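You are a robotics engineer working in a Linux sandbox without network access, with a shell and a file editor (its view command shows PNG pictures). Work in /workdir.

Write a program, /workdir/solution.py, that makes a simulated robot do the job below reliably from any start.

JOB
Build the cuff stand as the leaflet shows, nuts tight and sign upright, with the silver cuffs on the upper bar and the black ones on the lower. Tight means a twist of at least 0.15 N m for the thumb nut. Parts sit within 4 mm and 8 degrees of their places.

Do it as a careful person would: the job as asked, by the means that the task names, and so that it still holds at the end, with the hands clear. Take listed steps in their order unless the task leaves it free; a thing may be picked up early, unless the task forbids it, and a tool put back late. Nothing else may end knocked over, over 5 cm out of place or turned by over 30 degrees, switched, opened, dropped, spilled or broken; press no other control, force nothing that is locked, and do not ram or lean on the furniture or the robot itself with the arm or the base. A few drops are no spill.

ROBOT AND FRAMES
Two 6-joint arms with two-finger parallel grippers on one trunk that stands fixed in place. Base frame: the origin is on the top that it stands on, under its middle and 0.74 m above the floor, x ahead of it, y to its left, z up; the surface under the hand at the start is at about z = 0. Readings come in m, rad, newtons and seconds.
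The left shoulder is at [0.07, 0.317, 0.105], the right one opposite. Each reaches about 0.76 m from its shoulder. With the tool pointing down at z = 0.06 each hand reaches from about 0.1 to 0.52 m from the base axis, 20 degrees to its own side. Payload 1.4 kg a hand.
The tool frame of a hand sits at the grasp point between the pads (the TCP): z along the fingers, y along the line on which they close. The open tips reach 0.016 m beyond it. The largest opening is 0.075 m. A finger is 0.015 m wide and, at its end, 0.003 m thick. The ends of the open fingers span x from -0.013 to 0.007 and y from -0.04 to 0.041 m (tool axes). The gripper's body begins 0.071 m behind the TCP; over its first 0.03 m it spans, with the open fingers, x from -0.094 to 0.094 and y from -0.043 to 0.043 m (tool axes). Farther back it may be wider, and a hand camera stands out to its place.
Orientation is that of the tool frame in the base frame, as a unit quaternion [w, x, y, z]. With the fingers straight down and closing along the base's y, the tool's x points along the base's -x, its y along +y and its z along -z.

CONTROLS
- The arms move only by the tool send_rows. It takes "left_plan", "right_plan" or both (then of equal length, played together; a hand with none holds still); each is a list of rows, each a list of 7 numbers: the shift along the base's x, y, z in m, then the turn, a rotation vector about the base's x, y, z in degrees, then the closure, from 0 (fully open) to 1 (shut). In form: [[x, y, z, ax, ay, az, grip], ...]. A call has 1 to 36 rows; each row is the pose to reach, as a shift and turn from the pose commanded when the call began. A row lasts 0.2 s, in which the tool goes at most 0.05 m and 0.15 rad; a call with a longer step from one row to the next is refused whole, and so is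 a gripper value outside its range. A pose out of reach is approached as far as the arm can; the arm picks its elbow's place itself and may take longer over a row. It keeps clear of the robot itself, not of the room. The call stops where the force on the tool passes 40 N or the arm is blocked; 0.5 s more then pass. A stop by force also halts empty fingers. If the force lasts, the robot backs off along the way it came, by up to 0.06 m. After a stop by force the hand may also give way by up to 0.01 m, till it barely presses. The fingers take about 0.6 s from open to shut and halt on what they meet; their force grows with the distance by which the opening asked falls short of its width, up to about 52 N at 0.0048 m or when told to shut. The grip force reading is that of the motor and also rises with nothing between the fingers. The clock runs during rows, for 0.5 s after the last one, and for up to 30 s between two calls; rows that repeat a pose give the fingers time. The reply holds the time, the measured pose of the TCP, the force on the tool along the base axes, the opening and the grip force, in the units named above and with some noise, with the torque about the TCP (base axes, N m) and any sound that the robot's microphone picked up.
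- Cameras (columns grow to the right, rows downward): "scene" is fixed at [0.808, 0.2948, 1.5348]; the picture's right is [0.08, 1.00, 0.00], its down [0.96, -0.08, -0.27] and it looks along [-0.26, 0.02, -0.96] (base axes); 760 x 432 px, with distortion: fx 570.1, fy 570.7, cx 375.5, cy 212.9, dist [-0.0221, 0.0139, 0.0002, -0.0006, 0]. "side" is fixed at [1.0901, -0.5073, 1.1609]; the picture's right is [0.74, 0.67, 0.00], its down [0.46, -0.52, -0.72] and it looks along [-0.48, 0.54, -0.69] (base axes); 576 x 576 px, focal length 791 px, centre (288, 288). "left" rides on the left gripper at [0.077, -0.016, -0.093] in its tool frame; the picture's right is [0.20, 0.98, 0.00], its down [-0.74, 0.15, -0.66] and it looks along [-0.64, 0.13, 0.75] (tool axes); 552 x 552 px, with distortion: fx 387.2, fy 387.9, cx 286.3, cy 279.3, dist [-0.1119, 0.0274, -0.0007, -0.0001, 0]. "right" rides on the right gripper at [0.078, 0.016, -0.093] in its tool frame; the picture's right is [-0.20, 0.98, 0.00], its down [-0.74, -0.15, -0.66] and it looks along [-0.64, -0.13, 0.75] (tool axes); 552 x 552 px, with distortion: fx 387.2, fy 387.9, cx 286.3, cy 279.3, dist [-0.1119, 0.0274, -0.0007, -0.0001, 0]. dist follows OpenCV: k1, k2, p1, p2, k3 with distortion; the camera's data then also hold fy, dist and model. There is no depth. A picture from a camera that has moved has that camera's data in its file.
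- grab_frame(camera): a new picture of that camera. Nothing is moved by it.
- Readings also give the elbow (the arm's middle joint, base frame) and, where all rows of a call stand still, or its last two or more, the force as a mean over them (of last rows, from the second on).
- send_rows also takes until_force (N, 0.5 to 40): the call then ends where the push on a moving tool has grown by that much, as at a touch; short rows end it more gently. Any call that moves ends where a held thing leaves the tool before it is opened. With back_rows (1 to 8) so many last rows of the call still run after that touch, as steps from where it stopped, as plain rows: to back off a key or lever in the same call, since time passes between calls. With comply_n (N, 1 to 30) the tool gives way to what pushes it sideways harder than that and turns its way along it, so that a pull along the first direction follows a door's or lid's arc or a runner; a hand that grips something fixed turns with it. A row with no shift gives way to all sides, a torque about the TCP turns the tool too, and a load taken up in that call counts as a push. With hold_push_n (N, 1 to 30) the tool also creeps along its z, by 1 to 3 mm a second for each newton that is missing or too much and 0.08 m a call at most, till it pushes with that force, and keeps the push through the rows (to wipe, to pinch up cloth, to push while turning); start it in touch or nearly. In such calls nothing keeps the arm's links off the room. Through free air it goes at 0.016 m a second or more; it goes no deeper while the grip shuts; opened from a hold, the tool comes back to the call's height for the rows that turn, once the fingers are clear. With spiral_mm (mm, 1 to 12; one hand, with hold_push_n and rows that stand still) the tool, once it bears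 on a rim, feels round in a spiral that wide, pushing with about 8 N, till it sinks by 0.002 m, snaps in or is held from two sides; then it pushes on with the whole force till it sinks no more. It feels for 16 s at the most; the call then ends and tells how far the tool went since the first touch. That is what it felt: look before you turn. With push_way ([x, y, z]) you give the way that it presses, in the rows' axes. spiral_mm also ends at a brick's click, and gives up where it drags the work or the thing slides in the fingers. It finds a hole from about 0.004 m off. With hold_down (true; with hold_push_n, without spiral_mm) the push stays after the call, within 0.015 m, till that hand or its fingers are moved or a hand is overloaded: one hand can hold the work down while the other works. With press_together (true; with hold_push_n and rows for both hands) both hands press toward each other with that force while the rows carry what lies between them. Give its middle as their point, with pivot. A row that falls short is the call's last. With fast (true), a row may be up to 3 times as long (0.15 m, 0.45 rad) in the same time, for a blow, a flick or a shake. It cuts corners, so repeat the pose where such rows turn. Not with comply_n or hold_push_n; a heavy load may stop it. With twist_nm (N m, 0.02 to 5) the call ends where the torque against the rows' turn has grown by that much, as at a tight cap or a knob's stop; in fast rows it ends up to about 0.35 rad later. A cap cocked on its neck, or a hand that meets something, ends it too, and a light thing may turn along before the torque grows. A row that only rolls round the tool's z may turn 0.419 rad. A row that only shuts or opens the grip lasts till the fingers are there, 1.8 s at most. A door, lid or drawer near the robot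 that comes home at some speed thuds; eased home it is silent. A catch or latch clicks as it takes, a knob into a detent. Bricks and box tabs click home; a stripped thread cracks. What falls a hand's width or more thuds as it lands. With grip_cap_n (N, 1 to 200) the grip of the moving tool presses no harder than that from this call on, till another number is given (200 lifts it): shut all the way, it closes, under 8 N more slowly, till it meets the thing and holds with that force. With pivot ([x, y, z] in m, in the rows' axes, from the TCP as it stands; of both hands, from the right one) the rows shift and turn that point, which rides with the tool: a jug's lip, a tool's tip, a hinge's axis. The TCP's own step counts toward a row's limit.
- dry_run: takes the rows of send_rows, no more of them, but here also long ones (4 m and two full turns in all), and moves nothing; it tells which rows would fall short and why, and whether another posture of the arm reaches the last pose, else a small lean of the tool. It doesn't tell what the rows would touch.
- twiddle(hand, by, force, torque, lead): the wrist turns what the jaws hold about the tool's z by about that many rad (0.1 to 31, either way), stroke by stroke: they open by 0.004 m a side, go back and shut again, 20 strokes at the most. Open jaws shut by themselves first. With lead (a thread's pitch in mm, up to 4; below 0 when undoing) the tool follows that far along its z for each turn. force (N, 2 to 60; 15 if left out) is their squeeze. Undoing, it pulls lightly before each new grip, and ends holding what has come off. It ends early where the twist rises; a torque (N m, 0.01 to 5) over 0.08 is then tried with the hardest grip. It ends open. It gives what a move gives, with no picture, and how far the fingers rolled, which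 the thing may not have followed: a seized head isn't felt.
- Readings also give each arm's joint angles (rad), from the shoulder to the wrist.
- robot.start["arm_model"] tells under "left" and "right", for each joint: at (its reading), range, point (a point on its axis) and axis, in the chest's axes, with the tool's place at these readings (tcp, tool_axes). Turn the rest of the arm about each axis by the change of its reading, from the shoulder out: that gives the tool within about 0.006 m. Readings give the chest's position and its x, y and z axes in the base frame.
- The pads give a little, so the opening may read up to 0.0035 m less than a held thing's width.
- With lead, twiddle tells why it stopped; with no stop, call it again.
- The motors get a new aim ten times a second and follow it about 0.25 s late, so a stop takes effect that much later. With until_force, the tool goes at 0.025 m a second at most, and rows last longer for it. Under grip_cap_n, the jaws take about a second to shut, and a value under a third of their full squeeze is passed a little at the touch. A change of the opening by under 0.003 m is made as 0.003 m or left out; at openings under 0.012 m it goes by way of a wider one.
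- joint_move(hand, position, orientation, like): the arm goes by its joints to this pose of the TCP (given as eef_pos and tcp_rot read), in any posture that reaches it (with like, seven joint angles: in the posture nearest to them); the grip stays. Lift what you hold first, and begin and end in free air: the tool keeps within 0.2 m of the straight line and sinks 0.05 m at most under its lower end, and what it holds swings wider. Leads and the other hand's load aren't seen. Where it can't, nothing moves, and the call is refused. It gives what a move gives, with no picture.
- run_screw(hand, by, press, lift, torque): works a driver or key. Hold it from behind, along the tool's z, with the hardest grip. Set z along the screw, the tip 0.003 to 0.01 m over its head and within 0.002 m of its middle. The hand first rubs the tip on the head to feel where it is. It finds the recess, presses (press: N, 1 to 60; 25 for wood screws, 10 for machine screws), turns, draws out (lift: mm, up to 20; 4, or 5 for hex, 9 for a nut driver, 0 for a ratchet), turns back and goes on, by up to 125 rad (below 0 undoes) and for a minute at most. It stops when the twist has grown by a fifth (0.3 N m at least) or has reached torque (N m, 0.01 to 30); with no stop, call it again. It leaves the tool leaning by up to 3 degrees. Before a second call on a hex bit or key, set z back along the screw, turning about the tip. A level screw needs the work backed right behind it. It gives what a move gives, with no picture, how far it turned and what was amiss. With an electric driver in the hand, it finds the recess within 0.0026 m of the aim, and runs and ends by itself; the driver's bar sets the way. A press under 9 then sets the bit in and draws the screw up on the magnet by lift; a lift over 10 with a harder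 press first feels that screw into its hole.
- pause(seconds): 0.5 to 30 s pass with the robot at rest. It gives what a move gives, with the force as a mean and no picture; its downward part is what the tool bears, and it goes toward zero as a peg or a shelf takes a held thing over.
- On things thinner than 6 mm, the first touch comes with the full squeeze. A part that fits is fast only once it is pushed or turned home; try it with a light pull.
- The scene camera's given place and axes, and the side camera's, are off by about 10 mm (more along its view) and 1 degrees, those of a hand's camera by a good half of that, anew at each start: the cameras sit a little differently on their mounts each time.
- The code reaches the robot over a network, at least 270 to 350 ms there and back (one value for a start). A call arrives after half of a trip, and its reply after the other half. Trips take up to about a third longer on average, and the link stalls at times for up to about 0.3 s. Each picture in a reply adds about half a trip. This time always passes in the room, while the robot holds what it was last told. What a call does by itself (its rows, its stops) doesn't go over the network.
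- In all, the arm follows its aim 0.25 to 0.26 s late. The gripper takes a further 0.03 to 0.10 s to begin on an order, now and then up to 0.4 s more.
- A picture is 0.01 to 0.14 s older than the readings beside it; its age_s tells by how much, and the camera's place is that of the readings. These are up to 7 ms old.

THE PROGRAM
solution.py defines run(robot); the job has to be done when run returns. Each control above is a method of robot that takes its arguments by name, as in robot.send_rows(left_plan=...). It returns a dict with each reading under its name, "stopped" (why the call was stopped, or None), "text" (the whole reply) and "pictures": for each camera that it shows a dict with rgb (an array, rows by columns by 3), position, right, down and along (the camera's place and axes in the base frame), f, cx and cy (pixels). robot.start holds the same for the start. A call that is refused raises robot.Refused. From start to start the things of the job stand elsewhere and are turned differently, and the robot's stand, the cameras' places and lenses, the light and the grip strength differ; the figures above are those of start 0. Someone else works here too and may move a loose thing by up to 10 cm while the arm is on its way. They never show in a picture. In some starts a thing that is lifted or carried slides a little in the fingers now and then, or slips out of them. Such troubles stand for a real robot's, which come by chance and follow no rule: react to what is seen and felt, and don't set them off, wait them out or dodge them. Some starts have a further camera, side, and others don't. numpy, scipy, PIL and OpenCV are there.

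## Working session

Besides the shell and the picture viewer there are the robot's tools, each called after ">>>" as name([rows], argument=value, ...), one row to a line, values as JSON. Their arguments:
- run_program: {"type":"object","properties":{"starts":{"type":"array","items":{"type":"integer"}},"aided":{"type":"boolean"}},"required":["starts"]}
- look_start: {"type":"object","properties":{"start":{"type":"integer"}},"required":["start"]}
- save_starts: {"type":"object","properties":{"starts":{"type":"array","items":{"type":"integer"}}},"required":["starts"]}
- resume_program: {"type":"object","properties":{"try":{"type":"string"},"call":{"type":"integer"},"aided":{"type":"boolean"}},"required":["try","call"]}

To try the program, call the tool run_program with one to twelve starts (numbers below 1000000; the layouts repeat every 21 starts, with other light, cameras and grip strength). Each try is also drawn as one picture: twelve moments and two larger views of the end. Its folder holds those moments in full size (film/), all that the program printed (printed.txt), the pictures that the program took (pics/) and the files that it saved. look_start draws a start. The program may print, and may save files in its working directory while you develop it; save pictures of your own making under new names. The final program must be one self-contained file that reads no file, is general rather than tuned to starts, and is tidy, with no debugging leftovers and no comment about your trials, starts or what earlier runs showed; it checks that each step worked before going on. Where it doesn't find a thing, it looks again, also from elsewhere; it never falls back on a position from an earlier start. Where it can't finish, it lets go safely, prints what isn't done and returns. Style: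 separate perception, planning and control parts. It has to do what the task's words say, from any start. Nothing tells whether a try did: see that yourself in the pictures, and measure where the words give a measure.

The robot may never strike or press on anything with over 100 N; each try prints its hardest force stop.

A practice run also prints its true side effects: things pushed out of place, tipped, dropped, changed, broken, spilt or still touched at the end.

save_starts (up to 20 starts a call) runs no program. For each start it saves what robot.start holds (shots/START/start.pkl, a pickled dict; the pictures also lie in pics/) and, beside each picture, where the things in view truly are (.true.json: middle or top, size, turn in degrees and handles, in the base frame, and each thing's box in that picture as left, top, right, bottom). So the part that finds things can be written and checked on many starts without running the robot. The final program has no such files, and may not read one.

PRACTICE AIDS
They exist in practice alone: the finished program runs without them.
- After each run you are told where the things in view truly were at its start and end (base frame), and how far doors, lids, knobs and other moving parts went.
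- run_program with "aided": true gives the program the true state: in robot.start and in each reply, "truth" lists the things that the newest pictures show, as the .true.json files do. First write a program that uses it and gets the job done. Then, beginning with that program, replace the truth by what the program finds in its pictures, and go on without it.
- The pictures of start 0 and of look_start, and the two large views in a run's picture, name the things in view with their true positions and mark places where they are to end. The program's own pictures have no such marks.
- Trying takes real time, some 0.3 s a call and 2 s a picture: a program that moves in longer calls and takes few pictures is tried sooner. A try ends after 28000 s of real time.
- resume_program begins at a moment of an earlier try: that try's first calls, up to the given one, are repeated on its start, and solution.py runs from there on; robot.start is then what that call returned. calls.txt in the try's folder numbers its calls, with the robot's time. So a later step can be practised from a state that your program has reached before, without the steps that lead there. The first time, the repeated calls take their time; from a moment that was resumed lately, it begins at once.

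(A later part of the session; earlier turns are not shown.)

```bash
cd /workdir; cat src/d_parts.py; sed -n 380,530p runs/051_start217/calls.txt | cut -c1-170
```

```text
from b_arm import *  # dev


# ----------------------------------------------------------------------------------------------
# The parts: their shapes (mm), how they may be held, and where the leaflet puts them
# ----------------------------------------------------------------------------------------------

BOARD_TOP = 0.009
BASE_HEIGHT = 0.026
SLOT_Y, SLOT_DEPTH, SHORT_Y, TALL_Y, HOLE = -63.2, 10, -22.2, 51.95, 14.95
SHORT_BODY, TALL_BODY, TENON, SPIGOT, STUD = 60, 145, 19, 46, 10
BAR_LENGTH, BAR_WIDTH, NUT_HEIGHT, THREAD, PITCH = 228, 46, 12.2, 6.5, 1
CUFF_LENGTH, CUFF_WIDTH, CUFF_BORE, CUFF_PLACE = 45, 65, 59, 55.6
CUFF_GAP, CUFF_FACET = 24 * DEG, 26 * DEG  # half of the opening, and each of the twelve flats


def turns(axes, angles):
    """A stack of poses, turned about the axes by the angles."""
    T = np.tile(np.eye(4), (len(angles), 1, 1))
    T[:, :3, :3] = Rotation.from_rotvec(np.asarray(axes) * np.asarray(angles)[:, None]).as_matrix()
    return T


def shifts(x=0.0, y=0.0, z=0.0):
    """A stack of poses, shifted by so many mm."""
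    offsets = np.stack(np.broadcast_arrays(x, y, z), axis=-1) * MM
    T = np.tile(np.eye(4), offsets.shape[:-1] + (1, 1))
    T[..., :3, 3] = offsets
    return T


def pinch(random, count, tilt, depths):
    """Tool poses that pinch the origin along y from above, tilted about y by up to so many degrees."""
    depth = random.uniform(*depths, count)
    return (turns(Z, np.pi * random.integers(2, size=count)) @ turns(Y, random.uniform(-tilt, tilt, count) * DEG)
            @ turn(Y, np.pi) @ shifts(x=4.5 - 0.42 * depth, z=-depth))


def dip(tilt, offset):
    """The tool's pose, tilted by so many degrees, with the fingertips' corners offset mm from the origin."""
    return shift(x=-offset * MM) @ turn(Y, (180 - tilt) * DEG) @ shift(x=-0.007, z=-0.0155)


class Kind:
    """A sort of part. Its z is up once it is fitted."""
    weight = 0.0
    squeeze, pace = 30, 0.7     # how hard it is gripped (N), and at what share of the top speed it is carried
    creep = ((0.15, 0.1, 0.15), (0.1, 0.2, 0.1))  # how it may shift in the fingers between two pictures
    flat = False                # whether the pads hold it by flat faces
    blur = spread(0.15, 0.1)    # the least error of its pose in one picture
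    least_share = 0.55          # of its edges that have to be found for it to count as seen
    material = None             # what it has to look made of, where its edges alone could mislead
    play = spread(0.5, 2)       # how loosely it sits at its place
    twins = [pose()]            # the turns that leave it the same
    rest = None                 # its pose when it lies on a level top at the origin
    stances = [pose()]          # from there, the poses that look alike from afar
    tumbles = []                # the further ones that it may be in after a fall
    rolls = []                  # the turns about its x that show only from along it
    askew = []                  # from there, the poses in which it may be let go if the hand cannot lay it level

    def grasps(self, random, count, rough):
        """Tool poses in the part's axes, the width held, and how much each is to be avoided.

        Rough grasps are good enough for shifting the part, though not for fitting it."""
        raise NotImplementedError

    def lyings(self):
        """The poses in which it may be laid down at the origin, level first, and how much each is to be avoided."""
        poses = [self.rest @ stance for stance in (pose(), *self.askew)]
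        return [(shift(z=-carry(T, self.shape.points)[:, 2].min()) @ T, 8 * apart(self.rest, T)[1]) for T in poses]


class Board(Kind):
    shape = Shape([box(840, 340, (-9, 0))], spacing=8)
    spots = np.mgrid[-0.39:0.4:0.01, -0.14:0.15:0.01, :1].reshape(3, -1).T


class Holder(Kind):
    shape = Shape([box(60, 40, (0, 14))])
    rest, material = pose(), 'oak'


class Base(Kind):
    shape = Shape([box(200, 156, (-26, 0))], rectangle(0, SHORT_Y, HOLE, HOLE, 0) + rectangle(0, TALL_Y, HOLE, HOLE, 0)
                  + rectangle(0, SLOT_Y, 82, 4.2, 0), 3)
    balls = np.array([(x, y, -24, 2) for x in np.linspace(-98, 98, 13) for y in np.linspace(-76, 76, 10)]) * MM
    weight, squeeze = 0.75, 200
    blur = spread(0.1, 0.03)
    rest = shift(z=BASE_HEIGHT)
    stances = [pose(), turn(Z, np.pi)]
    hole_grasps = [(shift(y=(SHORT_Y + TALL_Y) / 2 * MM) @ turn(Z, side) @ dip(tilt, offset), cost)
                   for tilt, offset, cost in ((38, 1, 0), (28, 3, 1), (18, 4.5, 2.5)) for side in (0, np.pi)]
    hooks = [shift(y=SHORT_Y * MM) @ turn(Z, k * np.pi / 2) @ dip(38, 1) for k in range(4)]


class Sign(Kind):
    shape = Shape([box(80, 3, 45.3, 0.9)])
    balls = np.array([(x, 0, z, 2) for x in np.linspace(-38, 38, 9) for z in (-20.5, -10, 0, 10, 20.5)]) * MM
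    twins = [pose(), turn(Z, np.pi)]
    weight, flat, material = 0.015, True, 'cream'
    play = spread((0.7, 1, 0.3), (3, 0.3, 0.6))

    def grasps(self, random, count, rough):
        x, z = random.uniform(-25, 25, count), random.uniform(3, 14, count)
        G = shifts(x=x, z=z) @ pinch(random, count, 60, (4, 9))
        return G, np.full(count, 3 * MM), (x / 25) ** 2 + 1 + G[:, 2, 2]


class Post(Kind):
    twins = [turn(Z, k * np.pi / 2) for k in range(4)]
    squeeze, flat = 200, True
    play = spread(0.3, 2)

    def __init__(self, body):
        self.body, top = body, body + SPIGOT
        self.shape = Shape([prism(4, [(-TENON, 11.5), (2.85 - TENON, 14.1), (0, 14.1)]), box(20, 20, (0, body), 1.05),
                            prism(4, [(body, 10.05), (top - 5, 10.05), (top, 5.5)]),
                            prism(16, [(top, 5.4), (top + STUD - 0.8, 5.4), (top + STUD, 4)])], spacing=1.2)
        self.balls = np.array([(0, 0, z, 10 if 10 <= z <= body - 10 else 7)
                               for z in range(7 - TENON, top + STUD, 8)]) * MM
        self.weight = 0.03 + 0.0003 * body
        self.rest = shift(z=0.01) @ turn(Y, np.pi / 2) @ shift(z=-body / 2 * MM)
        self.tumbles = [shift(z=(2 * body + SPIGOT + 6) * MM) @ turn(X, np.pi)]

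    def grasps(self, random, count, rough):
        z = random.uniform(12, self.body - 7, count)
        G = (shifts(z=z) @ turns(Z, np.pi / 2 * random.integers(4, size=count)) @ turn(Y, np.pi / 2)
             @ pinch(random, count, 50, (6, 11)))
        return G, np.full(count, 20 * MM), ((z - 45) / 30) ** 2


class Bar(Kind):
    shape = Shape([box(34, BAR_WIDTH, BAR_WIDTH, 1.3), prism(48, [(-114, 33), (-106.2, 45), (106.2, 45), (114, 33)], 0)],
                  2 * (rectangle(0, 0, 11.3, 11.3, 23) + rectangle(0, 0, 11.3, 11.3, -23, -1)))
    balls = np.array([(x, 0, 0, 23) for x in np.linspace(-95, 95, 15)]) * MM
    twins = [pose(), turn(Z, np.pi), turn(X, np.pi), turn(Y, np.pi)]
    weight, squeeze = 0.15, 50
    play = spread(0.5, (1, 1, 4))
    rest = shift(z=0.023)
    stances = list(turns(X, np.array([0, -14, 14, -30, 30]) * DEG))
    tumbles = [turn(X, np.pi / 2)]

    def grasps(self, random, count, rough):
        on_block = random.random(count) < (0.1 if rough else 0.4)
        x = random.choice([-1, 1], count) * random.uniform(29, 85 if rough else 40, count)
        x = np.where(on_block, random.uniform(-5, 5, count), x)
        roll = np.where(on_block, np.pi / 2 * random.integers(4, size=count), random.uniform(-np.pi, np.pi, count))
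        G = (shifts(x=x) @ turns(X, roll) @ shifts(z=on_block * random.uniform(0, 12, count))
             @ pinch(random, count, 42, (2, 10)))
        return G, np.full(count, BAR_WIDTH * MM), (x / 30) ** 2


class Nut(Kind):
    shape = Shape([prism(24, [(-6.1, 23.7), (6.1, 23.7)])], circle(6.55, 6.1) + circle(6.55, -6.1, -1), 1.5)
    balls = np.array([(6 * np.cos(a), 6 * np.sin(a), 0, 6) for a in np.arange(6) * np.pi / 3]) * MM
    twins = [turn(Z, k * np.pi / 12) @ flip for flip in (pose(), turn(X, np.pi)) for k in range(24)]
    weight = 0.04
    play = spread((0.4, 0.4, 0.8), (1, 1, 0.1))
    rest = shift(z=0.006)
    tumbles = list(shift(z=0.006) @ turns(Z, np.arange(6) * 30 * DEG) @ turn(X, np.pi / 2))
    askew = list(turns(X, np.array([12, 24]) * DEG))

    def grasps(self, random, count, rough):
        G = (turns(X, np.pi * random.integers(2, size=count)) @ turns(Z, random.uniform(0, np.pi, count))
             @ shifts(z=random.uniform(1, 3, count)) @ pinch(random, count, 75 if rough else 42, (8, 12)))
        return G, np.full(count, 24 * MM), 0 * G[:, 0, 0]


class Cuff(Kind):
    twins = [pose(), turn(Z, np.pi)]
    weight, squeeze, pace = 0.06, 25, 0.4
    creep = ((0.8, 0.3, 0.8), (1, 1, 1))
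    blur, least_share = spread(0.8, 1), 0.42
    play = spread((2, 1.5, 0.7), (4, 2, 2))
    rest = shift(z=CUFF_WIDTH / 2 * np.cos(CUFF_GAP) * MM)
    stances = list(turns(Z, np.array([0, -30, 30, -60, 60, 90]) * DEG))
    tumbles = list(shift(z=-0.007) @ turn(Y, np.pi / 2) @ turns(X, np.arange(8) * 45 * DEG))
    rolls = list(turns(X, np.arange(14) * np.pi / 7))
    askew = [*turns(Y, np.array([-10, 10, -90, 90]) * DEG),
             *turns(X, np.array([-15, 15, -63, 63, -115, 115, -167, 167]) * DEG)]

    def __init__(self):
        self.shape = Ring(CUFF_LENGTH - 1, CUFF_WIDTH, CUFF_BORE, CUFF_GAP)
        self.balls = np.array([(*(x * X + (CUFF_WIDTH + CUFF_BORE) / 4 * way), 1.5)
                               for x in (-21, 0, 21) for way in self.shape.ways]) * MM

    def grasps(self, random, count, rough):
        by_rims = rough & (random.random(count) < 0.3)
        x = random.uniform(-8, 8, count)
        roll = CUFF_FACET * random.integers(-2, 3, count) + np.pi * rough * random.integers(2, size=count)
        off_flat = rough * random.integers(2, size=count) * random.uniform(-0.5, 0.5, count)
        across = shifts(x=x) @ turns(X, roll + off_flat * CUFF_FACET) @ pinch(random, count, 80, (-2, 6 + 3 * rough))
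        rims = (turns(X, random.uniform(-130, 130, count) * DEG) @ shifts(z=(CUFF_WIDTH + CUFF_BORE) / 4)
                @ turn(Z, np.pi / 2) @ pinch(random, count, 30, (-6, 1)))
        return (np.where(by_rims[:, None, None], rims, across), np.where(by_rims, CUFF_LENGTH, CUFF_WIDTH) * MM,
                np.where(by_rims, 2.0, (x / 12) ** 2 + (2 * np.abs(off_flat) if rough else (np.sin(roll) / 0.5) ** 2)))


BOARD, HOLDER, BASE, SIGN, BAR, NUT = Board(), Holder(), Base(), Sign(), Bar(), Nut()
SHORT_POST, TALL_POST, SILVER_CUFF, BLACK_CUFF = Post(SHORT_BODY), Post(TALL_BODY), Cuff(), Cuff()

STOCK = [('base', BASE), ('bar', BAR), ('bar', BAR), ('tall post', TALL_POST), ('short post', SHORT_POST),
         ('black cuff', BLACK_CUFF), ('black cuff', BLACK_CUFF), ('silver cuff', SILVER_CUFF),
         ('silver cuff', SILVER_CUFF), ("sign's holder", HOLDER), ('nut', NUT), ('nut', NUT)]

Step = namedtuple('Step', 'name kind seat way')


def from_above(travel, y=0.0, z=0.0):
    """A way down onto a place: well over it, just before the parts meet, half on, home."""
    return shifts(y=y, z=z + np.array([travel + 14, travel + 3, travel / 2, 0]))


def onto_stud(body):
    """A nut's way down to the start of the thread, and a first turn on it."""
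    way = from_above(STUD - THREAD, z=body + BAR_WIDTH + THREAD + NUT_HEIGHT / 2)
    return np.concatenate([way, way[-1] @ turns(Z, np.array([-20, -40, -60]) * DEG)])


def from_end(side):
    """A cuff's way along a bar: off its end, just before it, half on, at its place, hanging."""
    clear = (BAR_LENGTH + CUFF_LENGTH) / 2
    return shifts(x=side * np.array([clear + 20, clear + 6, clear - 40, CUFF_PLACE, CUFF_PLACE]),
                  z=np.array([0, 0, 0, 0, (BAR_WIDTH - CUFF_BORE) / 2]))


INTO_HOLDER = from_above(9, z=27.5)
LEAFLET = [
    Step('sign', SIGN, 'base', from_above(SLOT_DEPTH, SLOT_Y, 22.5 - SLOT_DEPTH)),
    Step('short post', SHORT_POST, 'base', from_above(TENON, SHORT_Y)),
    Step('tall post', TALL_POST, 'base', from_above(TENON, TALL_Y)),
    Step('lower bar', BAR, 'short post', from_above(SPIGOT + STUD, z=SHORT_BODY + BAR_WIDTH / 2)),
    Step('upper bar', BAR, 'tall post', from_above(SPIGOT + STUD, z=TALL_BODY + BAR_WIDTH / 2)),
    Step('lower nut', NUT, 'short post', onto_stud(SHORT_BODY)),
    Step('upper nut', NUT, 'tall post', onto_stud(TALL_BODY)),
    Step('first silver cuff', SILVER_CUFF, 'upper bar', from_end(1)),
    Step('second silver cuff', SILVER_CUFF, 'upper bar', from_end(-1)),
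    Step('first black cuff', BLACK_CUFF, 'lower bar', from_end(1)),
    Step('second black cuff', BLACK_CUFF, 'lower bar', from_end(-1)),
]
380 896.9 s send_rows
381 901.1 s send_rows
382 905.3 s send_rows
383 909.5 s send_rows
384 913.7 s send_rows
385 918.1 s send_rows
386 922.4 s send_rows
387 926.6 s send_rows
388 927.0 s grab_frame
389 929.4 s send_rows
390 933.6 s send_rows
391 937.8 s send_rows
392 942.0 s send_rows
393 946.4 s send_rows
394 950.6 s send_rows
395 954.9 s send_rows
396 959.1 s send_rows
397 963.3 s send_rows
398 963.7 s grab_frame
399 965.8 s send_rows
400 970.0 s send_rows
401 974.2 s send_rows
402 978.5 s send_rows
403 982.7 s send_rows
404 986.9 s send_rows
405 991.1 s send_rows
406 995.4 s send_rows
407 999.6 s send_rows
408 1000.0 s grab_frame
409 1002.2 s send_rows
410 1003.6 s send_rows
411 1005.0 s send_rows
412 1006.4 s send_rows
413 1007.8 s send_rows
414 1009.2 s send_rows
415 1009.5 s grab_frame
416 1011.6 s send_rows
417 1011.9 s grab_frame
418 1015.8 s send_rows
419 1017.4 s send_rows
420 1022.1 s send_rows
421 1022.4 s grab_frame
422 1027.4 s send_rows
423 1027.7 s grab_frame
424 1039.8 s send_rows
425 1040.1 s grab_frame
426 1040.8 s grab_frame
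427 1046.7 s send_rows
428 1047.9 s send_rows
429 1049.5 s send_rows
430 1051.3 s send_rows
431 1053.2 s send_rows
432 1053.5 s grab_frame
433 1059.5 s send_rows
434 1060.6 s send_rows
435 1067.1 s send_rows
436 1067.3 s grab_frame
437 1068.1 s grab_frame
438 1070.1 s send_rows
439 1076.4 s send_rows
440 1076.7 s grab_frame
441 1077.2 s grab_frame
442 1084.2 s send_rows
443 1084.5 s grab_frame
444 1084.9 s grab_frame
445 1091.2 s send_rows
446 1091.5 s grab_frame
447 1092.1 s grab_frame
448 1098.5 s send_rows
449 1098.8 s grab_frame
450 1109.0 s send_rows
451 1109.3 s grab_frame
452 1118.0 s send_rows
453 1118.4 s grab_frame
454 1119.0 s grab_frame
455 1124.7 s send_rows
456 1125.9 s send_rows
457 1127.5 s send_rows
458 1129.2 s send_rows
459 1131.0 s send_rows
460 1131.3 s grab_frame
461 1133.6 s send_rows
462 1134.8 s send_rows
463 1140.1 s send_rows
464 1140.4 s grab_frame
465 1141.1 s grab_frame
466 1143.6 s send_rows
467 1153.1 s send_rows
468 1156.4 s send_rows
469 1156.7 s grab_frame
470 1157.4 s grab_frame
471 1160.0 s send_rows
472 1169.6 s send_rows
473 1174.2 s send_rows
474 1174.5 s grab_frame
475 1175.3 s grab_frame
476 1177.6 s send_rows
477 1178.6 s send_rows
478 1182.9 s send_rows
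479 1183.2 s grab_frame
480 1183.9 s grab_frame
481 1186.2 s send_rows
482 1187.2 s send_rows
483 1190.0 s send_rows
484 1190.3 s grab_frame
485 1191.0 s grab_frame
486 1193.4 s send_rows
487 1200.5 s send_rows
488 1201.5 s send_rows
489 1205.5 s send_rows
```

```bash
cd /workdir/runs/051_start217/pics; python3 /workdir/dev/mont.py 5 0.62 463_left.png 466_left.png 472_left.png 477_left.png 480_left.png 483_left.png 486_left.png 489_left.png 491_left.png 494_left.png 500_left.png 505_left.png 510_left.png 515_left.png 525_left.png; ls /workdir/dev/m.png; cd /workdir; cat dev/mont.py; cat dev/ov.py | head -40
```

```text
/workdir/dev/m.png
import cv2,sys,glob,numpy as np,os
def mont(files,out,cols=3,scale=1.0,rot=False):
    ims=[]
    for f in files:
        im=cv2.imread(f) if isinstance(f,str) else f
        if rot: im=im[::-1,::-1].copy()
        im=cv2.resize(im,None,fx=scale,fy=scale,interpolation=cv2.INTER_CUBIC if scale>1 else cv2.INTER_AREA)
        if isinstance(f,str): cv2.putText(im,os.path.basename(f)[:-4],(4,14),0,0.5,(0,255,255),1)
        ims.append(im)
    H=max(i.shape[0] for i in ims);W=max(i.shape[1] for i in ims)
    rows=(len(ims)+cols-1)//cols
    M=np.zeros((rows*H,cols*W,3),np.uint8)
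    for k,im in enumerate(ims): M[k//cols*H:k//cols*H+im.shape[0],k%cols*W:k%cols*W+im.shape[1]]=im
    cv2.imwrite(out,M)
if __name__=='__main__':
    cols=int(sys.argv[1]);sc=float(sys.argv[2]);mont(sys.argv[3:],'/workdir/dev/m.png',abs(cols),sc,cols<0)
"""python3 dev/ov.py run cols scale calls... : overlays of the belief on a run's pictures -> dev/m.png"""
from aid import *
from mont import mont
import glob
def rundir(n):
    n,_,s=str(n).partition('_'); return glob.glob('/workdir/runs/%03d_start%s'%(int(n),s or '*'))[0]
def logfile(d): return f'{d}/log.txt' if os.path.exists(f'{d}/log.txt') else f'{d}/printed.txt'
def picture(run,n,cam='left'):
    d=rundir(run); fs=sorted(glob.glob(f'{d}/pics/*_{cam}.json')); vs=sorted(glob.glob(f'{d}/v_*.pkl'))
    ns=[int(l.split()[1]) for l in open(logfile(d)) if l.startswith('    PIC')]; f=fs[len(fs)-len(ns)+ns.index(n)]
    j=json.load(open(f)); j['rgb']=cv2.imread(f[:-4]+'png')[:,:,::-1]; return Picture(j)
def view(run,n):
    v=pickle.load(open(f'{rundir(run)}/v_{n:03d}.pkl','rb')); hs=hand_shape(v['opening'])[0]
    v['screens']=lambda i:[(hs,inverse(v['camera']),.0008)]+[(KINDS[k].shape,T,.0007) for j,(_,k,T,_) in enumerate(v['things']) if j!=i and k!='board']
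    return v
def shown(run,n,sc):
    if not os.path.exists(f'{rundir(run)}/v_{n:03d}.pkl'): im=draw(picture(run,n),[],sc)
    else:
        v=view(run,n); im=draw(picture(run,n),[(KINDS[k].shape,T,v['screens'](i),{True:(0,255,0),False:(0,0,255),None:(255,200,0)}[None if r is None else bool(r)]) for i,(_,k,T,r) in enumerate(v['things']) if k!='board'],sc)
    cv2.putText(im,f'{run}:{n}',(4,14),0,.5,(0,255,255),1); return im
if __name__=='__main__':
    run,cols,sc=sys.argv[1],int(sys.argv[2]),float(sys.argv[3])
    mont([shown(*(a.split(':')[0],int(a.split(':')[1])) if ':' in a else (run,int(a)),sc) for a in sys.argv[4:]],'/workdir/dev/m.png',cols)
```

View /workdir/dev/m.png

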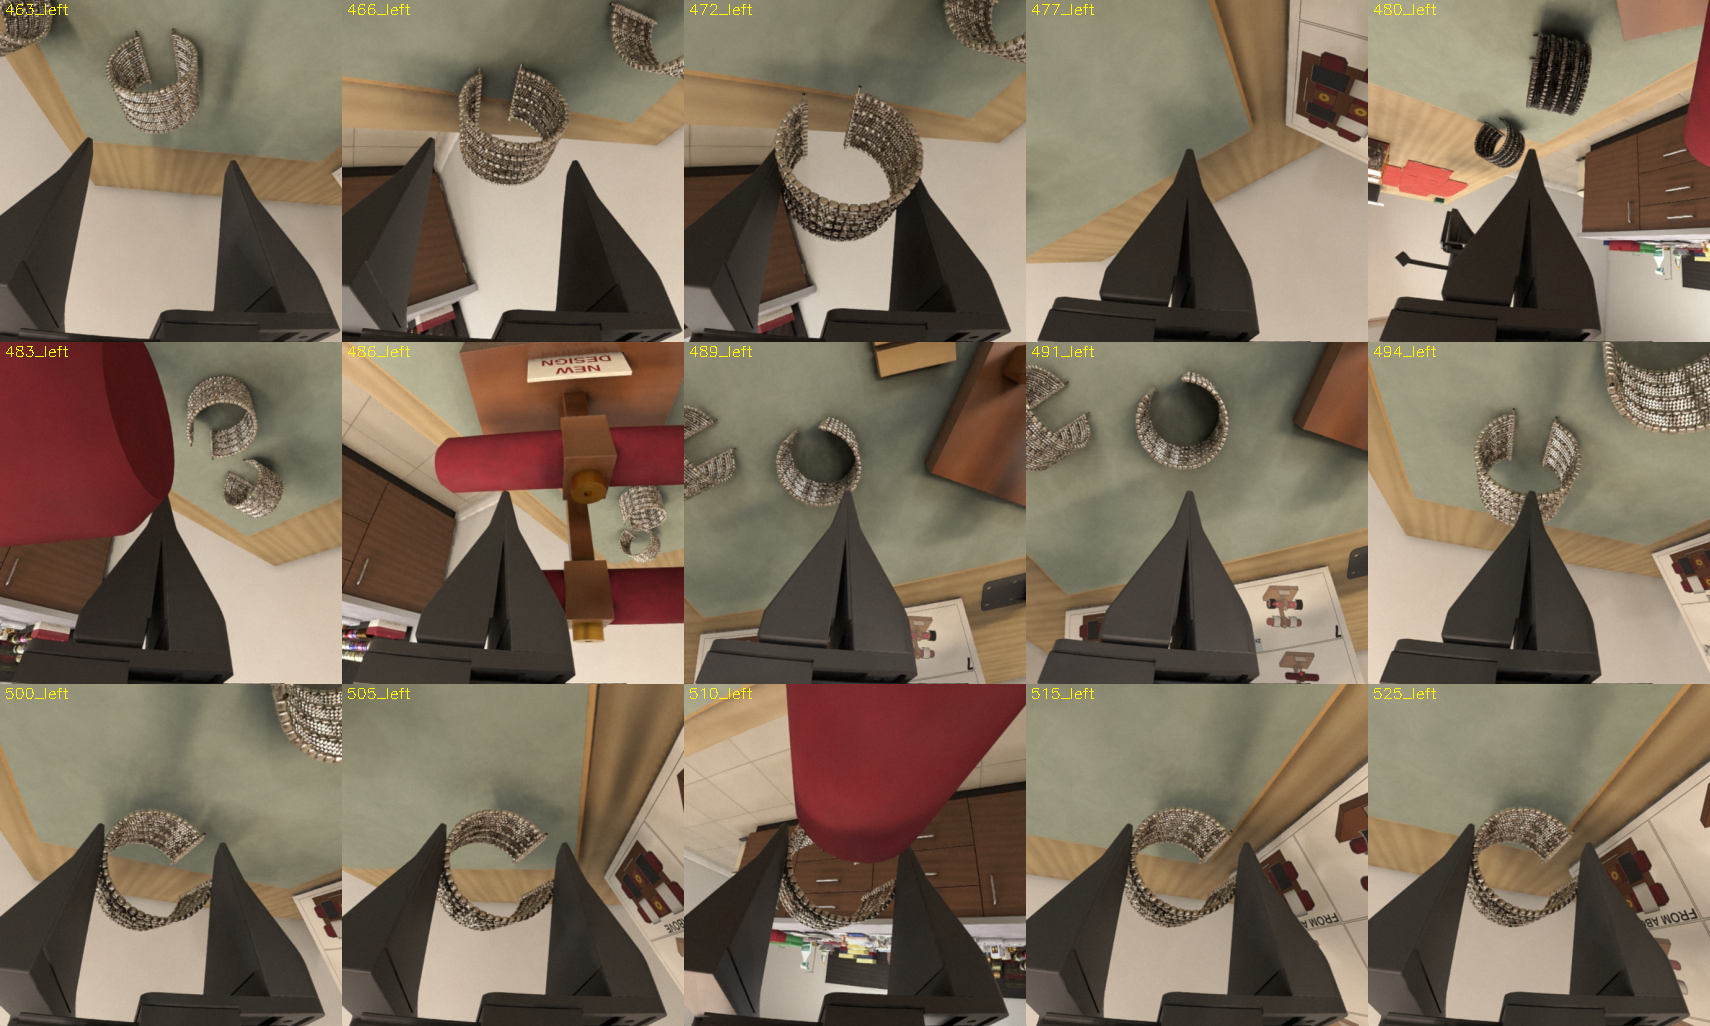

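```bash
cd /workdir; sed -n 215,470p src/f_planning.py
```

```text
        while kept[-1] < len(path) - 1:
            here = kept[-1]
            kept.append(next((k for k in range(len(path) - 1, here + 1, -1)
                              if self.advance(path[here], path[k]) is path[k]), here + 1))
        return np.array(path)[kept[1:]]

    def eased(self, corners, random):
        """Bends a route so that the part in the fingers stays low, and away from the table's edge."""
        path = np.vstack([self.ends[0], corners])
        while len(path) < 4:
            k = np.linalg.norm(np.diff(path, axis=0), axis=1).argmax()
            path = np.insert(path, k + 1, path[k:k + 2].mean(0), axis=0)
        for k in np.resize(np.arange(1, len(path) - 1), 24):
            tries = path[k] + np.vstack([np.zeros(6), random.normal(0, 0.02, (40, 6)) / JOINT_REACH])
            legs = np.linspace(path[[k - 1, k + 1], None], tries, 9)
            lengths = np.linalg.norm((legs[-1] - legs[0]) * np.maximum(JOINT_REACH, 0.3), axis=-1)
            risks = (self.room.drop_risk(self.room.stand @ self.room.arm.forward(legs)).mean(0) * lengths).sum(0)
            better = np.flatnonzero((risks < 0.99 * risks[0]) & (self.room.joint_room(tries) > 4 * DEG))
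            for corner in tries[better[np.argsort(risks[better])]][:9:3]:
                if all(self.advance(corner, end) is end for end in (path[k - 1], path[k + 1])):
                    path[k] = corner
                    break
        return path[1:]


class Planner:
    def __init__(self, belief):
        self.belief, self.arm = belief, belief.arm
        self.random = np.random.default_rng(1)
        self.pools = {}

    def margin(self):
        """The clearance to keep on the way, which is wider as long as the arm's errors are unknown."""
        belief = self.belief
        doubt = belief.spot_doubt(belief.hand, belief.base) if belief.base.state == SURE else 1.0
        return min(0.018 + 1.5 * doubt, 0.039)

    def room(self, *leave_out, lenient=False):
        belief = self.belief
        placed = [(body.kind.shape, belief.where(body)) for body in belief.things()
                  if body.parent is not belief.hand and body not in leave_out]
        return Room(belief, belief.fixtures() + placed, lenient)

    def pool(self, kind, rough=False):
        """Many grasps of a part in which only the pads come near it."""
        if (kind, rough) not in self.pools:
            tools, widths, costs = kind.grasps(self.random, 12000 if rough else 6000, rough)
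            openings = np.minimum(widths + self.random.choice([9, 14, 20], len(widths)) * MM, FULL_OPENING)
            fingers = kind.shape.distance(carry(tools, opened_fingers(widths + 4 * MM))) - FINGER_BALLS[:, 3]
            palm = (kind.shape.distance(carry(tools, PALM_BALLS[:, :3])) - PALM_BALLS[:, 3]).min(1)
            costs = costs + 4 * np.exp(-np.abs(palm) / (4 * MM)) + 2 * np.exp(-(openings - widths) / (6 * MM))
            good = (fingers.min(1) > 1 * MM) & (palm > 3 * MM)
            if kind.rest is not None:
                costs = costs + laying_strain(kind, tools, openings, kind.lyings()[:None if rough else 1])
            costs = costs + view_strain(kind, tools) * (0.3 if rough else 1)
            good &= np.isfinite(costs)
            self.pools[kind, rough] = Grasp(tools[good], widths[good], openings[good], costs[good])
        return self.pools[kind, rough]

    def transfer(self, kind, start, ways, room):
        """The best plan to take a part at start and bring it along one of the ways."""
        pool, ways = self.pool(kind), np.array(ways)
        takes = taking(start @ pool.T)
        usable = np.flatnonzero(np.isfinite(room.joint_strain(takes)))
        usable = self.random.permutation(usable)[:20000 // len(ways)]
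        leaves = np.array([leaving(way, pool.T[usable]) for way in ways])
        floors = pool.cost[usable] + room.joint_strain(takes[usable]) + room.joint_strain(leaves)

        def extra(chosen):
            way, k = np.unravel_index(chosen, floors.shape)
            strain = room.space_strain(takes[usable[k]], pool.opening[usable[k]])
            go = np.isfinite(strain)
            if go.any():
                strain[go] += room.space_strain(leaves[way[go], k[go]], pool.width[usable[k[go]]] + LET_GO)
                strain[go] += 2 * room.hides(start[:3, 3], (takes[usable[k[go]], 0] @ CAMERA_MOUNT)[:, :3, 3])
            return strain

        costs = cheapest(floors.ravel(), extra, 3)
        if not np.isfinite(costs).any():
            return NO_PLAN
        way, k = np.unravel_index(costs.argmin(), floors.shape)
        return Plan(costs.min(), Grasp(*(field[usable[k]] for field in pool)), ways[way])

    def can_take(self, body, grasp):
        room, moves = self.room(body, lenient=True), taking(self.belief.where(body) @ grasp.T)[None]
        return np.isfinite(room.joint_strain(moves)[0]) and np.isfinite(room.space_strain(moves, [grasp.opening])[0])

    def way_for(self, body, ways):
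        """The best of the ways for the part as it sits in the fingers."""
        room, moves = self.room(lenient=True), np.array([leaving(way, inverse(body.T)) for way in ways])
        openings = np.full(len(moves), min(self.belief.opening + LET_GO, FULL_OPENING))
        costs = cheapest(room.joint_strain(moves), lambda k: room.space_strain(moves[k], openings[k]), 1)
        if not np.isfinite(costs).any():
            raise Trouble(f'there is no way for the {body.name} as it sits in the fingers')
        return ways[costs.argmin()]

    def way_down(self, kind, grasp, rests, room):
        """The best plan to lay a part down at one of the rests: level, or else as little askew as the grasp allows."""
        best, twins = NO_PLAN, np.array(kind.twins)
        opening = np.array([min(grasp.width + LET_GO, FULL_OPENING)])
        for lying, penalty in kind.lyings():
            upright = twins[np.argsort((lying @ twins @ grasp.T)[:, 2, 2])[:2]]
            ends = (rests[:, None] @ inverse(kind.rest) @ lying @ upright).reshape(-1, 4, 4)
            if len(ends) and penalty < best.cost and (lying @ upright[0] @ grasp.T)[2, 2] < -0.2:
                moves = taking(ends @ grasp.T)
                floors = penalty + room.joint_strain(moves) + 3 * room.drop_risk(ends)
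                costs = cheapest(floors, lambda k: room.space_strain(moves[k], opening.repeat(len(k))), 1)
                if costs.min() < best.cost:
                    best = Plan(costs.min(), grasp, np.array([shift(z=LIFT), pose()]) @ ends[costs.argmin()])
        return best

    def lay_down(self, body, grasp):
        """A way to a free place for the part in the fingers."""
        room = self.room(lenient=True)
        plan = self.way_down(body.kind, grasp._replace(T=inverse(body.T)), self.free_rests(body.kind, room), room)
        if not plan.grasp:
            raise Trouble(f'there is no free place for the {body.name}')
        return plan.way

    def rescue(self, body, later):
        """A plan that brings a part which is hard to get at to a place that is free in the later room."""
        pool, rests = self.pool(body.kind, rough=True), self.free_rests(body.kind, later, 120)
        indices, costs = self.best_grasps(pool, taking(body.T @ pool.T)[None], pool.opening, self.room(body), 60)
        plans = [self.way_down(body.kind, Grasp(*(field[k] for field in pool)), rests, later) for k in indices[::3]]
        return min((plan._replace(cost=plan.cost + cost) for plan, cost in zip(plans, costs[::3])),
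                   key=lambda plan: plan.cost, default=NO_PLAN)

    def best_grasps(self, pool, moves, openings, room, count=40):
        """The pool's indices that serve best for one of the stacks of moves, and their costs."""
        floors = pool.cost + room.joint_strain(moves)
        floors = floors + self.random.random(floors.shape)
        flat, openings = moves.reshape(-1, *moves.shape[2:]), np.tile(openings, len(moves))
        costs = cheapest(floors.ravel(), lambda k: room.space_strain(flat[k], openings[k]), 2 * count)
        costs = costs.reshape(floors.shape).min(0)
        best = np.argsort(costs)[:min(count, np.isfinite(costs).sum())]
        return best, costs[best]

    def free_rests(self, kind, room, count=250):
        """Poses in which a part could lie on a free, handy place of the board."""
        board, tries = self.belief.board.T, 25 * count
        spots = board @ shifts(self.random.uniform(-400, 400, tries), self.random.uniform(-150, 150, tries))
        rests = spots @ turns(Z, self.random.uniform(-np.pi, np.pi, tries)) @ kind.rest
        corners = carry(inverse(board) @ rests, kind.shape.corners)
        reach = np.linalg.norm(rests[:, :2, 3] - self.arm.foot[:2], axis=1)
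        rests = rests[(np.abs(corners[..., :2]) < [0.405, 0.155]).all((1, 2)) & (reach > 0.17) & (reach < 0.46)]
        gaps = np.minimum(room.side_gaps(kind, rests), 0.035)
        return rests[np.argsort(-gaps, kind='stable')[:min(count, (gaps > 0.018).sum())]]

    def from_rest(self, kind, indices, costs):
        """For these grasps of the pool, the twins with which they come from above at a part that lies."""
        twins = np.array(kind.twins)
        which, twin = np.nonzero((kind.rest @ twins @ self.pool(kind).T[indices, None])[..., 2, 2] < -0.5)
        keep = self.random.permutation(len(which))[:120]
        return indices[which[keep]], twins[twin[keep]], costs[which[keep]]

    def regrasp(self, kind, start, ways, room, later):
        """A plan that lays a part down where, in the later room, it can be taken anew for one of the ways."""
        pool, rests = self.pool(kind), self.free_rests(kind, later)
        ways = np.array(ways)[self.random.permutation(len(ways))[:6]]
        sides = [self.from_rest(kind, *self.best_grasps(pool, moves, openings, around, 80)) for moves, openings, around in (
            (taking(start @ pool.T)[None], pool.opening, room),
            (np.array([leaving(way, pool.T) for way in ways]), pool.width + LET_GO, later))]
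        best = NO_PLAN
        if not (len(rests) and all(len(indices) for indices, _, _ in sides)):
            return best
        moves = [taking(rests[:, None] @ twins @ pool.T[indices]) for indices, twins, _ in sides]
        floors = [costs + room.joint_strain(move) for (_, _, costs), move in zip(sides, moves)]
        floors[0] += 3 * room.drop_risk(rests)[:, None]
        for k in np.argsort(floors[0].min(1) + floors[1].min(1))[:40]:
            first, last = (cheapest(floor[k], lambda i: around.space_strain(move[k, i], pool.opening[indices[i]]), 1, 20)
                           for (indices, _, _), move, floor, around in zip(sides, moves, floors, (room, later)))
            if first.min() + last.min() < best.cost:
                index, twin, _ = (field[first.argmin()] for field in sides[0])
                way = np.array([shift(z=LIFT) @ rests[k] @ twin, rests[k] @ twin])
                best = Plan(first.min() + last.min(), Grasp(*(field[index] for field in pool)), way)
        return best

    def take_strain(self, body, room):
        """How hard it is to pick up a part, going by its tenth best grasp."""
        pool = self.pool(body.kind)
        costs = self.best_grasps(pool, taking(body.T @ pool.T)[None], pool.opening, room, 10)[1]
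        return costs[-1] if len(costs) == 10 else np.inf

    def stand_strain(self, base):
        """Builds the stand in thought on a base at that pose: how hard the hardest steps would be."""
        bare = self.room(*(body for body in self.belief.things() if body.kind not in (BOARD, HOLDER)))
        costs = []
        for step, ways, built in imagined(base):
            if step.kind not in (SIGN, NUT):
                pool = self.pool(step.kind)
                moves = np.array([leaving(way, pool.T) for way in ways])
                found = self.best_grasps(pool, moves, pool.width + LET_GO, bare.plus(built), 20)[1]
                costs.append(found[-1] if len(found) == 20 else 7 + 50 / (1 + len(found)))
        return np.linalg.norm(costs)

    def handy(self, base):
        """Whether the stand can be built with ease on a base at that pose."""
        out = base[:3, 3] - self.belief.foot.T[:3, 3]
        skew = abs(wrap(heading(base[:3, 1]) - heading(out)))
        return (0.215 < np.hypot(*out[:2]) < 0.375 and -60 * DEG < heading(out) < 40 * DEG
                and 15 * DEG < skew < 73 * DEG and self.stand_strain(base) < 10)

    def base_move(self, count=6000):
        """A plan that brings the base to a handy place, slot toward the arm."""
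        belief, random = self.belief, self.random
        start, board = belief.base.T, belief.board.T
        room, foot = self.room(belief.base), belief.foot.T[:3, 3]
        bearing, reach = random.uniform(-55, 35, count) * DEG, random.uniform(0.23, 0.36, count)
        skew = random.choice([-1, 1], count) * random.uniform(20, 68, count) * DEG
        goals = turns(Z, bearing + skew - np.pi / 2)
        goals[:, :3, 3] = np.c_[foot[:2] + reach[:, None] * np.c_[np.cos(bearing), np.sin(bearing)],
                                np.full(count, BOARD_TOP + BASE_HEIGHT)]
        over = (np.abs(carry(inverse(board) @ goals, BASE.shape.corners)[..., :2]) - [0.42, 0.17]).max((1, 2))
        gaps = room.side_gaps(BASE, goals)
        costs = (((np.abs(skew) - 48 * DEG) / (18 * DEG)) ** 2 + ((reach - 0.3) / 0.05) ** 2 + np.maximum(over, 0) / 0.02
                 + np.linalg.norm(goals[:, :2, 3] - start[:2, 3], axis=1) / 0.15 + 3 * np.exp(-np.abs(gaps) / 0.015))
        order = [k for k in np.argsort(costs) if gaps[k] > 0.008 and over[k] < 0.04]
        plans, least_strain = [], np.inf
        for k in order[:600]:
            if any(apart(goals[k], plan.way[-1])[0] < 0.03 and apart(goals[k], plan.way[-1])[1] < 0.2 for plan in plans):
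                continue
            plan = self.base_carry(start, goals[k], room)
            if plan.grasp:
                strain = self.stand_strain(goals[k])
                least_strain = min(least_strain, strain)
                plans.append(plan._replace(cost=plan.cost + costs[k] + strain))
                if len(plans) >= (4 if least_strain < 10 else 10):
                    break
        return min(plans, key=lambda plan: plan.cost, default=NO_PLAN)

    def base_carry(self, start, goal, room):
        """The lowest way for the base, held with a fingertip in each of its holes."""
        best, shares = NO_PLAN, np.linspace(0, 1, 17)
        twist = wrap(heading(goal[:3, 0]) - heading(start[:3, 0]))
        for angle in (twist, twist - np.copysign(2 * np.pi, twist)):
            path = turns(Z, heading(start[:3, 0]) + shares * angle)
            path[:, :3, 3] = goal[:3, 3] + (1 - shares[:, None]) * (start[:3, 3] - goal[:3, 3]) * [1, 1, 0]
            for grasp, shallow in BASE.hole_grasps:
                for lift in (0.015, 0.03, 0.065, 0.08):
                    way = np.array([start, *(shift(z=lift) @ path), goal])
                    tools = np.array([shift(z=0.03) @ start, *way, shift(z=0.03) @ goal])[None] @ grasp
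                    cost = room.joint_strain(tools)[0] + lift / 0.03 + shallow
                    if cost < best.cost and room.gaps(carry(way[1:-1], BASE.balls[:, :3]), BASE.balls[:, 3]).min() > 0.01:
                        cost += room.space_strain(tools, [HOLE_OPENING])[0]
                        if cost < best.cost:
                            best = Plan(cost, Grasp(grasp, HOLE_GRIP, HOLE_OPENING, 0), way)
        return best

    def base_drag(self):
        """A plan that drags the base a little toward the middle of the arm's reach, shut fingertips in one hole."""
        start, room, best = self.belief.base.T, self.room(self.belief.base), NO_PLAN
        for bearing, length in itertools.product(np.arange(-180, 180, 15) * DEG, (0.03, 0.045, 0.06)):
            way = shifts(*np.outer([np.cos(bearing), np.sin(bearing), 0], np.linspace(0, length, 4) / MM)) @ start
            gap = room.side_gaps(BASE, way[1:]).min()
            reach = np.linalg.norm((way[-1] - self.belief.foot.T)[:2, 3])
            for hook in BASE.hooks if gap > 0.006 else []:
```

```bash
cd /workdir; cat src/g_control.py; cd runs/051_start213/pics; ls | grep png | tail -24 | tr '\n' ' '; python3 /workdir/dev/mont.py 3 1 262_left.png 268_left.png 313_left.png
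```

```text
from f_planning import *  # dev
VERBOSE = True  # dev


# ----------------------------------------------------------------------------------------------
# Control: rows for the left hand. Postures and poses are the true ones, as the belief has them
# ----------------------------------------------------------------------------------------------

class Hand:
    ROW_SHIFT, ROW_TURN, MOST_ROWS = 0.045, 0.14, 36
    SOFTNESS = 1 / np.array([300, 300, 300, 13, 13, 13])

    def __init__(self, robot, belief):
        self.robot, self.belief, self.arm = robot, belief, belief.arm
        self._read(robot.start)
        self._take_measured_pose()
        self.asked_opening, self.squeeze = belief.opening, 200

    def _read(self, reply):
        self.reply = reply
        self.belief.arrive(self.arm.backward(read_pose(reply)))
        self.belief.opening = reply['left_width']

    def _take_measured_pose(self):
        self.aim, self.target, self.trim = read_pose(self.reply), self.belief.posture, np.zeros(6)

    @property
    def T(self):
        return self.belief.where(self.belief.hand)

    @property
    def wanted(self):
        """The pose that the tool was last sent to."""
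        return self.belief.stand @ self.arm.forward(self.belief.true_postures(self.target))

    @property
    def posture(self):
        return self.belief.true_postures(self.belief.posture)

    def posture_for(self, T):
        return self.arm.backward(inverse(self.belief.stand) @ T)

    def play(self, readings, opening=None, push=0.0, midway=False):
        """One row for each posture, given as the joints are to read it. The fingers move first, or midway."""
        openings = np.full(len(readings), self.asked_opening)
        if opening not in (None, self.asked_opening):
            if not midway:
                readings, openings = [self.target, *readings], np.r_[opening, openings]
            openings[max(len(readings) // 2 - 1, 0) * midway:] = self.asked_opening = opening
        readings, closures = np.array(readings), np.clip(1 - openings / FULL_OPENING, 0, 1)
        load = self.belief.load - push / 9.81
        sag = self.SOFTNESS * (self.arm.weight_torques(readings, load) - self.arm.weight_torques(readings, 0))
        aims = self.arm.forward(readings + self.trim - sag)
        for first in range(0, len(aims), self.MOST_ROWS):
            part = slice(first, first + self.MOST_ROWS)
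            rows = [[*(T[:3, 3] - self.aim[:3, 3]), *rotation_vector(T[:3, :3] @ self.aim[:3, :3].T) / DEG, closure]
                    for T, closure in zip(aims[part], closures[part])]
            try:
                reply = self.robot.send_rows(left_plan=np.array(rows).tolist(), grip_cap_n=self.squeeze)
            except self.robot.Refused as refusal:
                raise Trouble(f'a move was refused ({refusal})') from None
            self._read(reply)
            if VERBOSE: print('     >', len(rows), 'rows t', reply['time'], 'trail', np.round(motion_between(self.arm.forward(readings[part][-1]), read_pose(reply))[:3] @ read_pose(reply)[:3, :3].T * 1000, 1), np.round((self.belief.posture - readings[part][-1]) / DEG, 1), 'F', reply['left_contact_force'], 'T', reply['left_torque'], 'w', reply['left_width'], reply['left_grip_force'], *[l for l in reply['text'].split('\n') if not l.startswith(('left_', 'right_', 'chest', 'time', 'left joints allow'))])  # dev
            self.aim, self.target = aims[part][-1], readings[part][-1]
            if reply['stopped'] or 'as far as the arm can' in reply['text']:
                self._take_measured_pose()
                raise Trouble(f"the arm was stopped ({reply['stopped'] or 'out of reach'})")

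    def paced(self, corners, pace):
        """Rows that lead through these postures, starting and ending gently."""
        fine = np.vstack([corners[0], *(np.linspace(a, b, int(np.abs(b - a).max() / 0.01) + 2)[1:]
                                        for a, b in zip(corners, corners[1:]))])
        tools = self.arm.forward(fine)
        moved = np.linalg.norm(np.diff(tools[:, :3, 3], axis=0), axis=1)
        turned = np.linalg.norm(np.diff(tools[:, :3, :3], axis=0), axis=(1, 2)) / np.sqrt(2)
        way = np.r_[0, np.cumsum(np.maximum(moved / self.ROW_SHIFT, turned / self.ROW_TURN) / pace + 1e-9)]
        count = int(way[-1] + 2.7)
        speeds = np.minimum(np.minimum(np.arange(count), np.arange(count)[::-1]) * 0.4 + 0.4, 1)
        marks = np.cumsum(speeds) / speeds.sum() * way[-1]
        return np.stack([np.interp(marks, way, joint) for joint in fine.T], axis=1)

    def follow(self, postures, pace=0.95, opening=None):
        """Moves straight in the joints' space from posture to posture, slowing down at each."""
        corners = [self.target, *self.belief.readings_for(np.array(postures))]
        self.play(np.vstack([self.paced(pair, pace) for pair in zip(corners, corners[1:])]), opening, midway=True)

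    def line(self, *poses, pace=0.3, opening=None, push=0.0):
        """Moves the tool along straight lines through the poses."""
        steps = [blend(A, B, share) for A, B in zip((self.wanted, *poses), poses) for share in np.linspace(0, 1, 7)[1:]]
        postures = self.posture_for(np.array(steps))
        if np.isnan(postures).any():
            raise Trouble('a pose is out of reach')
        self.play(self.paced([self.target, *self.belief.readings_for(postures)], pace), opening, push)

    def learn_trim(self, share=0.6):
        """In free air: from now on, lead the soft joints by a share of what they trail."""
        self.trim = np.clip(self.trim + share * (self.target - self.belief.posture), -0.05, 0.05)

    def settle(self, T, within=0.9 * MM, tries=3):
        """Brings the tool to the pose in free air."""
        self.line(T)
        for _ in range(tries):
            distance, angle = apart(self.T, T)
            if distance < within and angle < within / 0.08:
                break
            self.learn_trim(0.7)
            self.line(T)

    def grip(self, opening, squeeze=200):
        self.squeeze = squeeze
        self.play([self.target], opening)
262_left.png 268_left.png 272_scene.png 273_left.png 276_scene.png 277_left.png 280_scene.png 281_left.png 284_scene.png 285_left.png 288_scene.png 289_left.png 292_scene.png 293_left.png 296_scene.png 297_left.png 300_scene.png 301_left.png 304_scene.png 305_left.png 308_scene.png 309_left.png 312_scene.png 313_left.png 
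```

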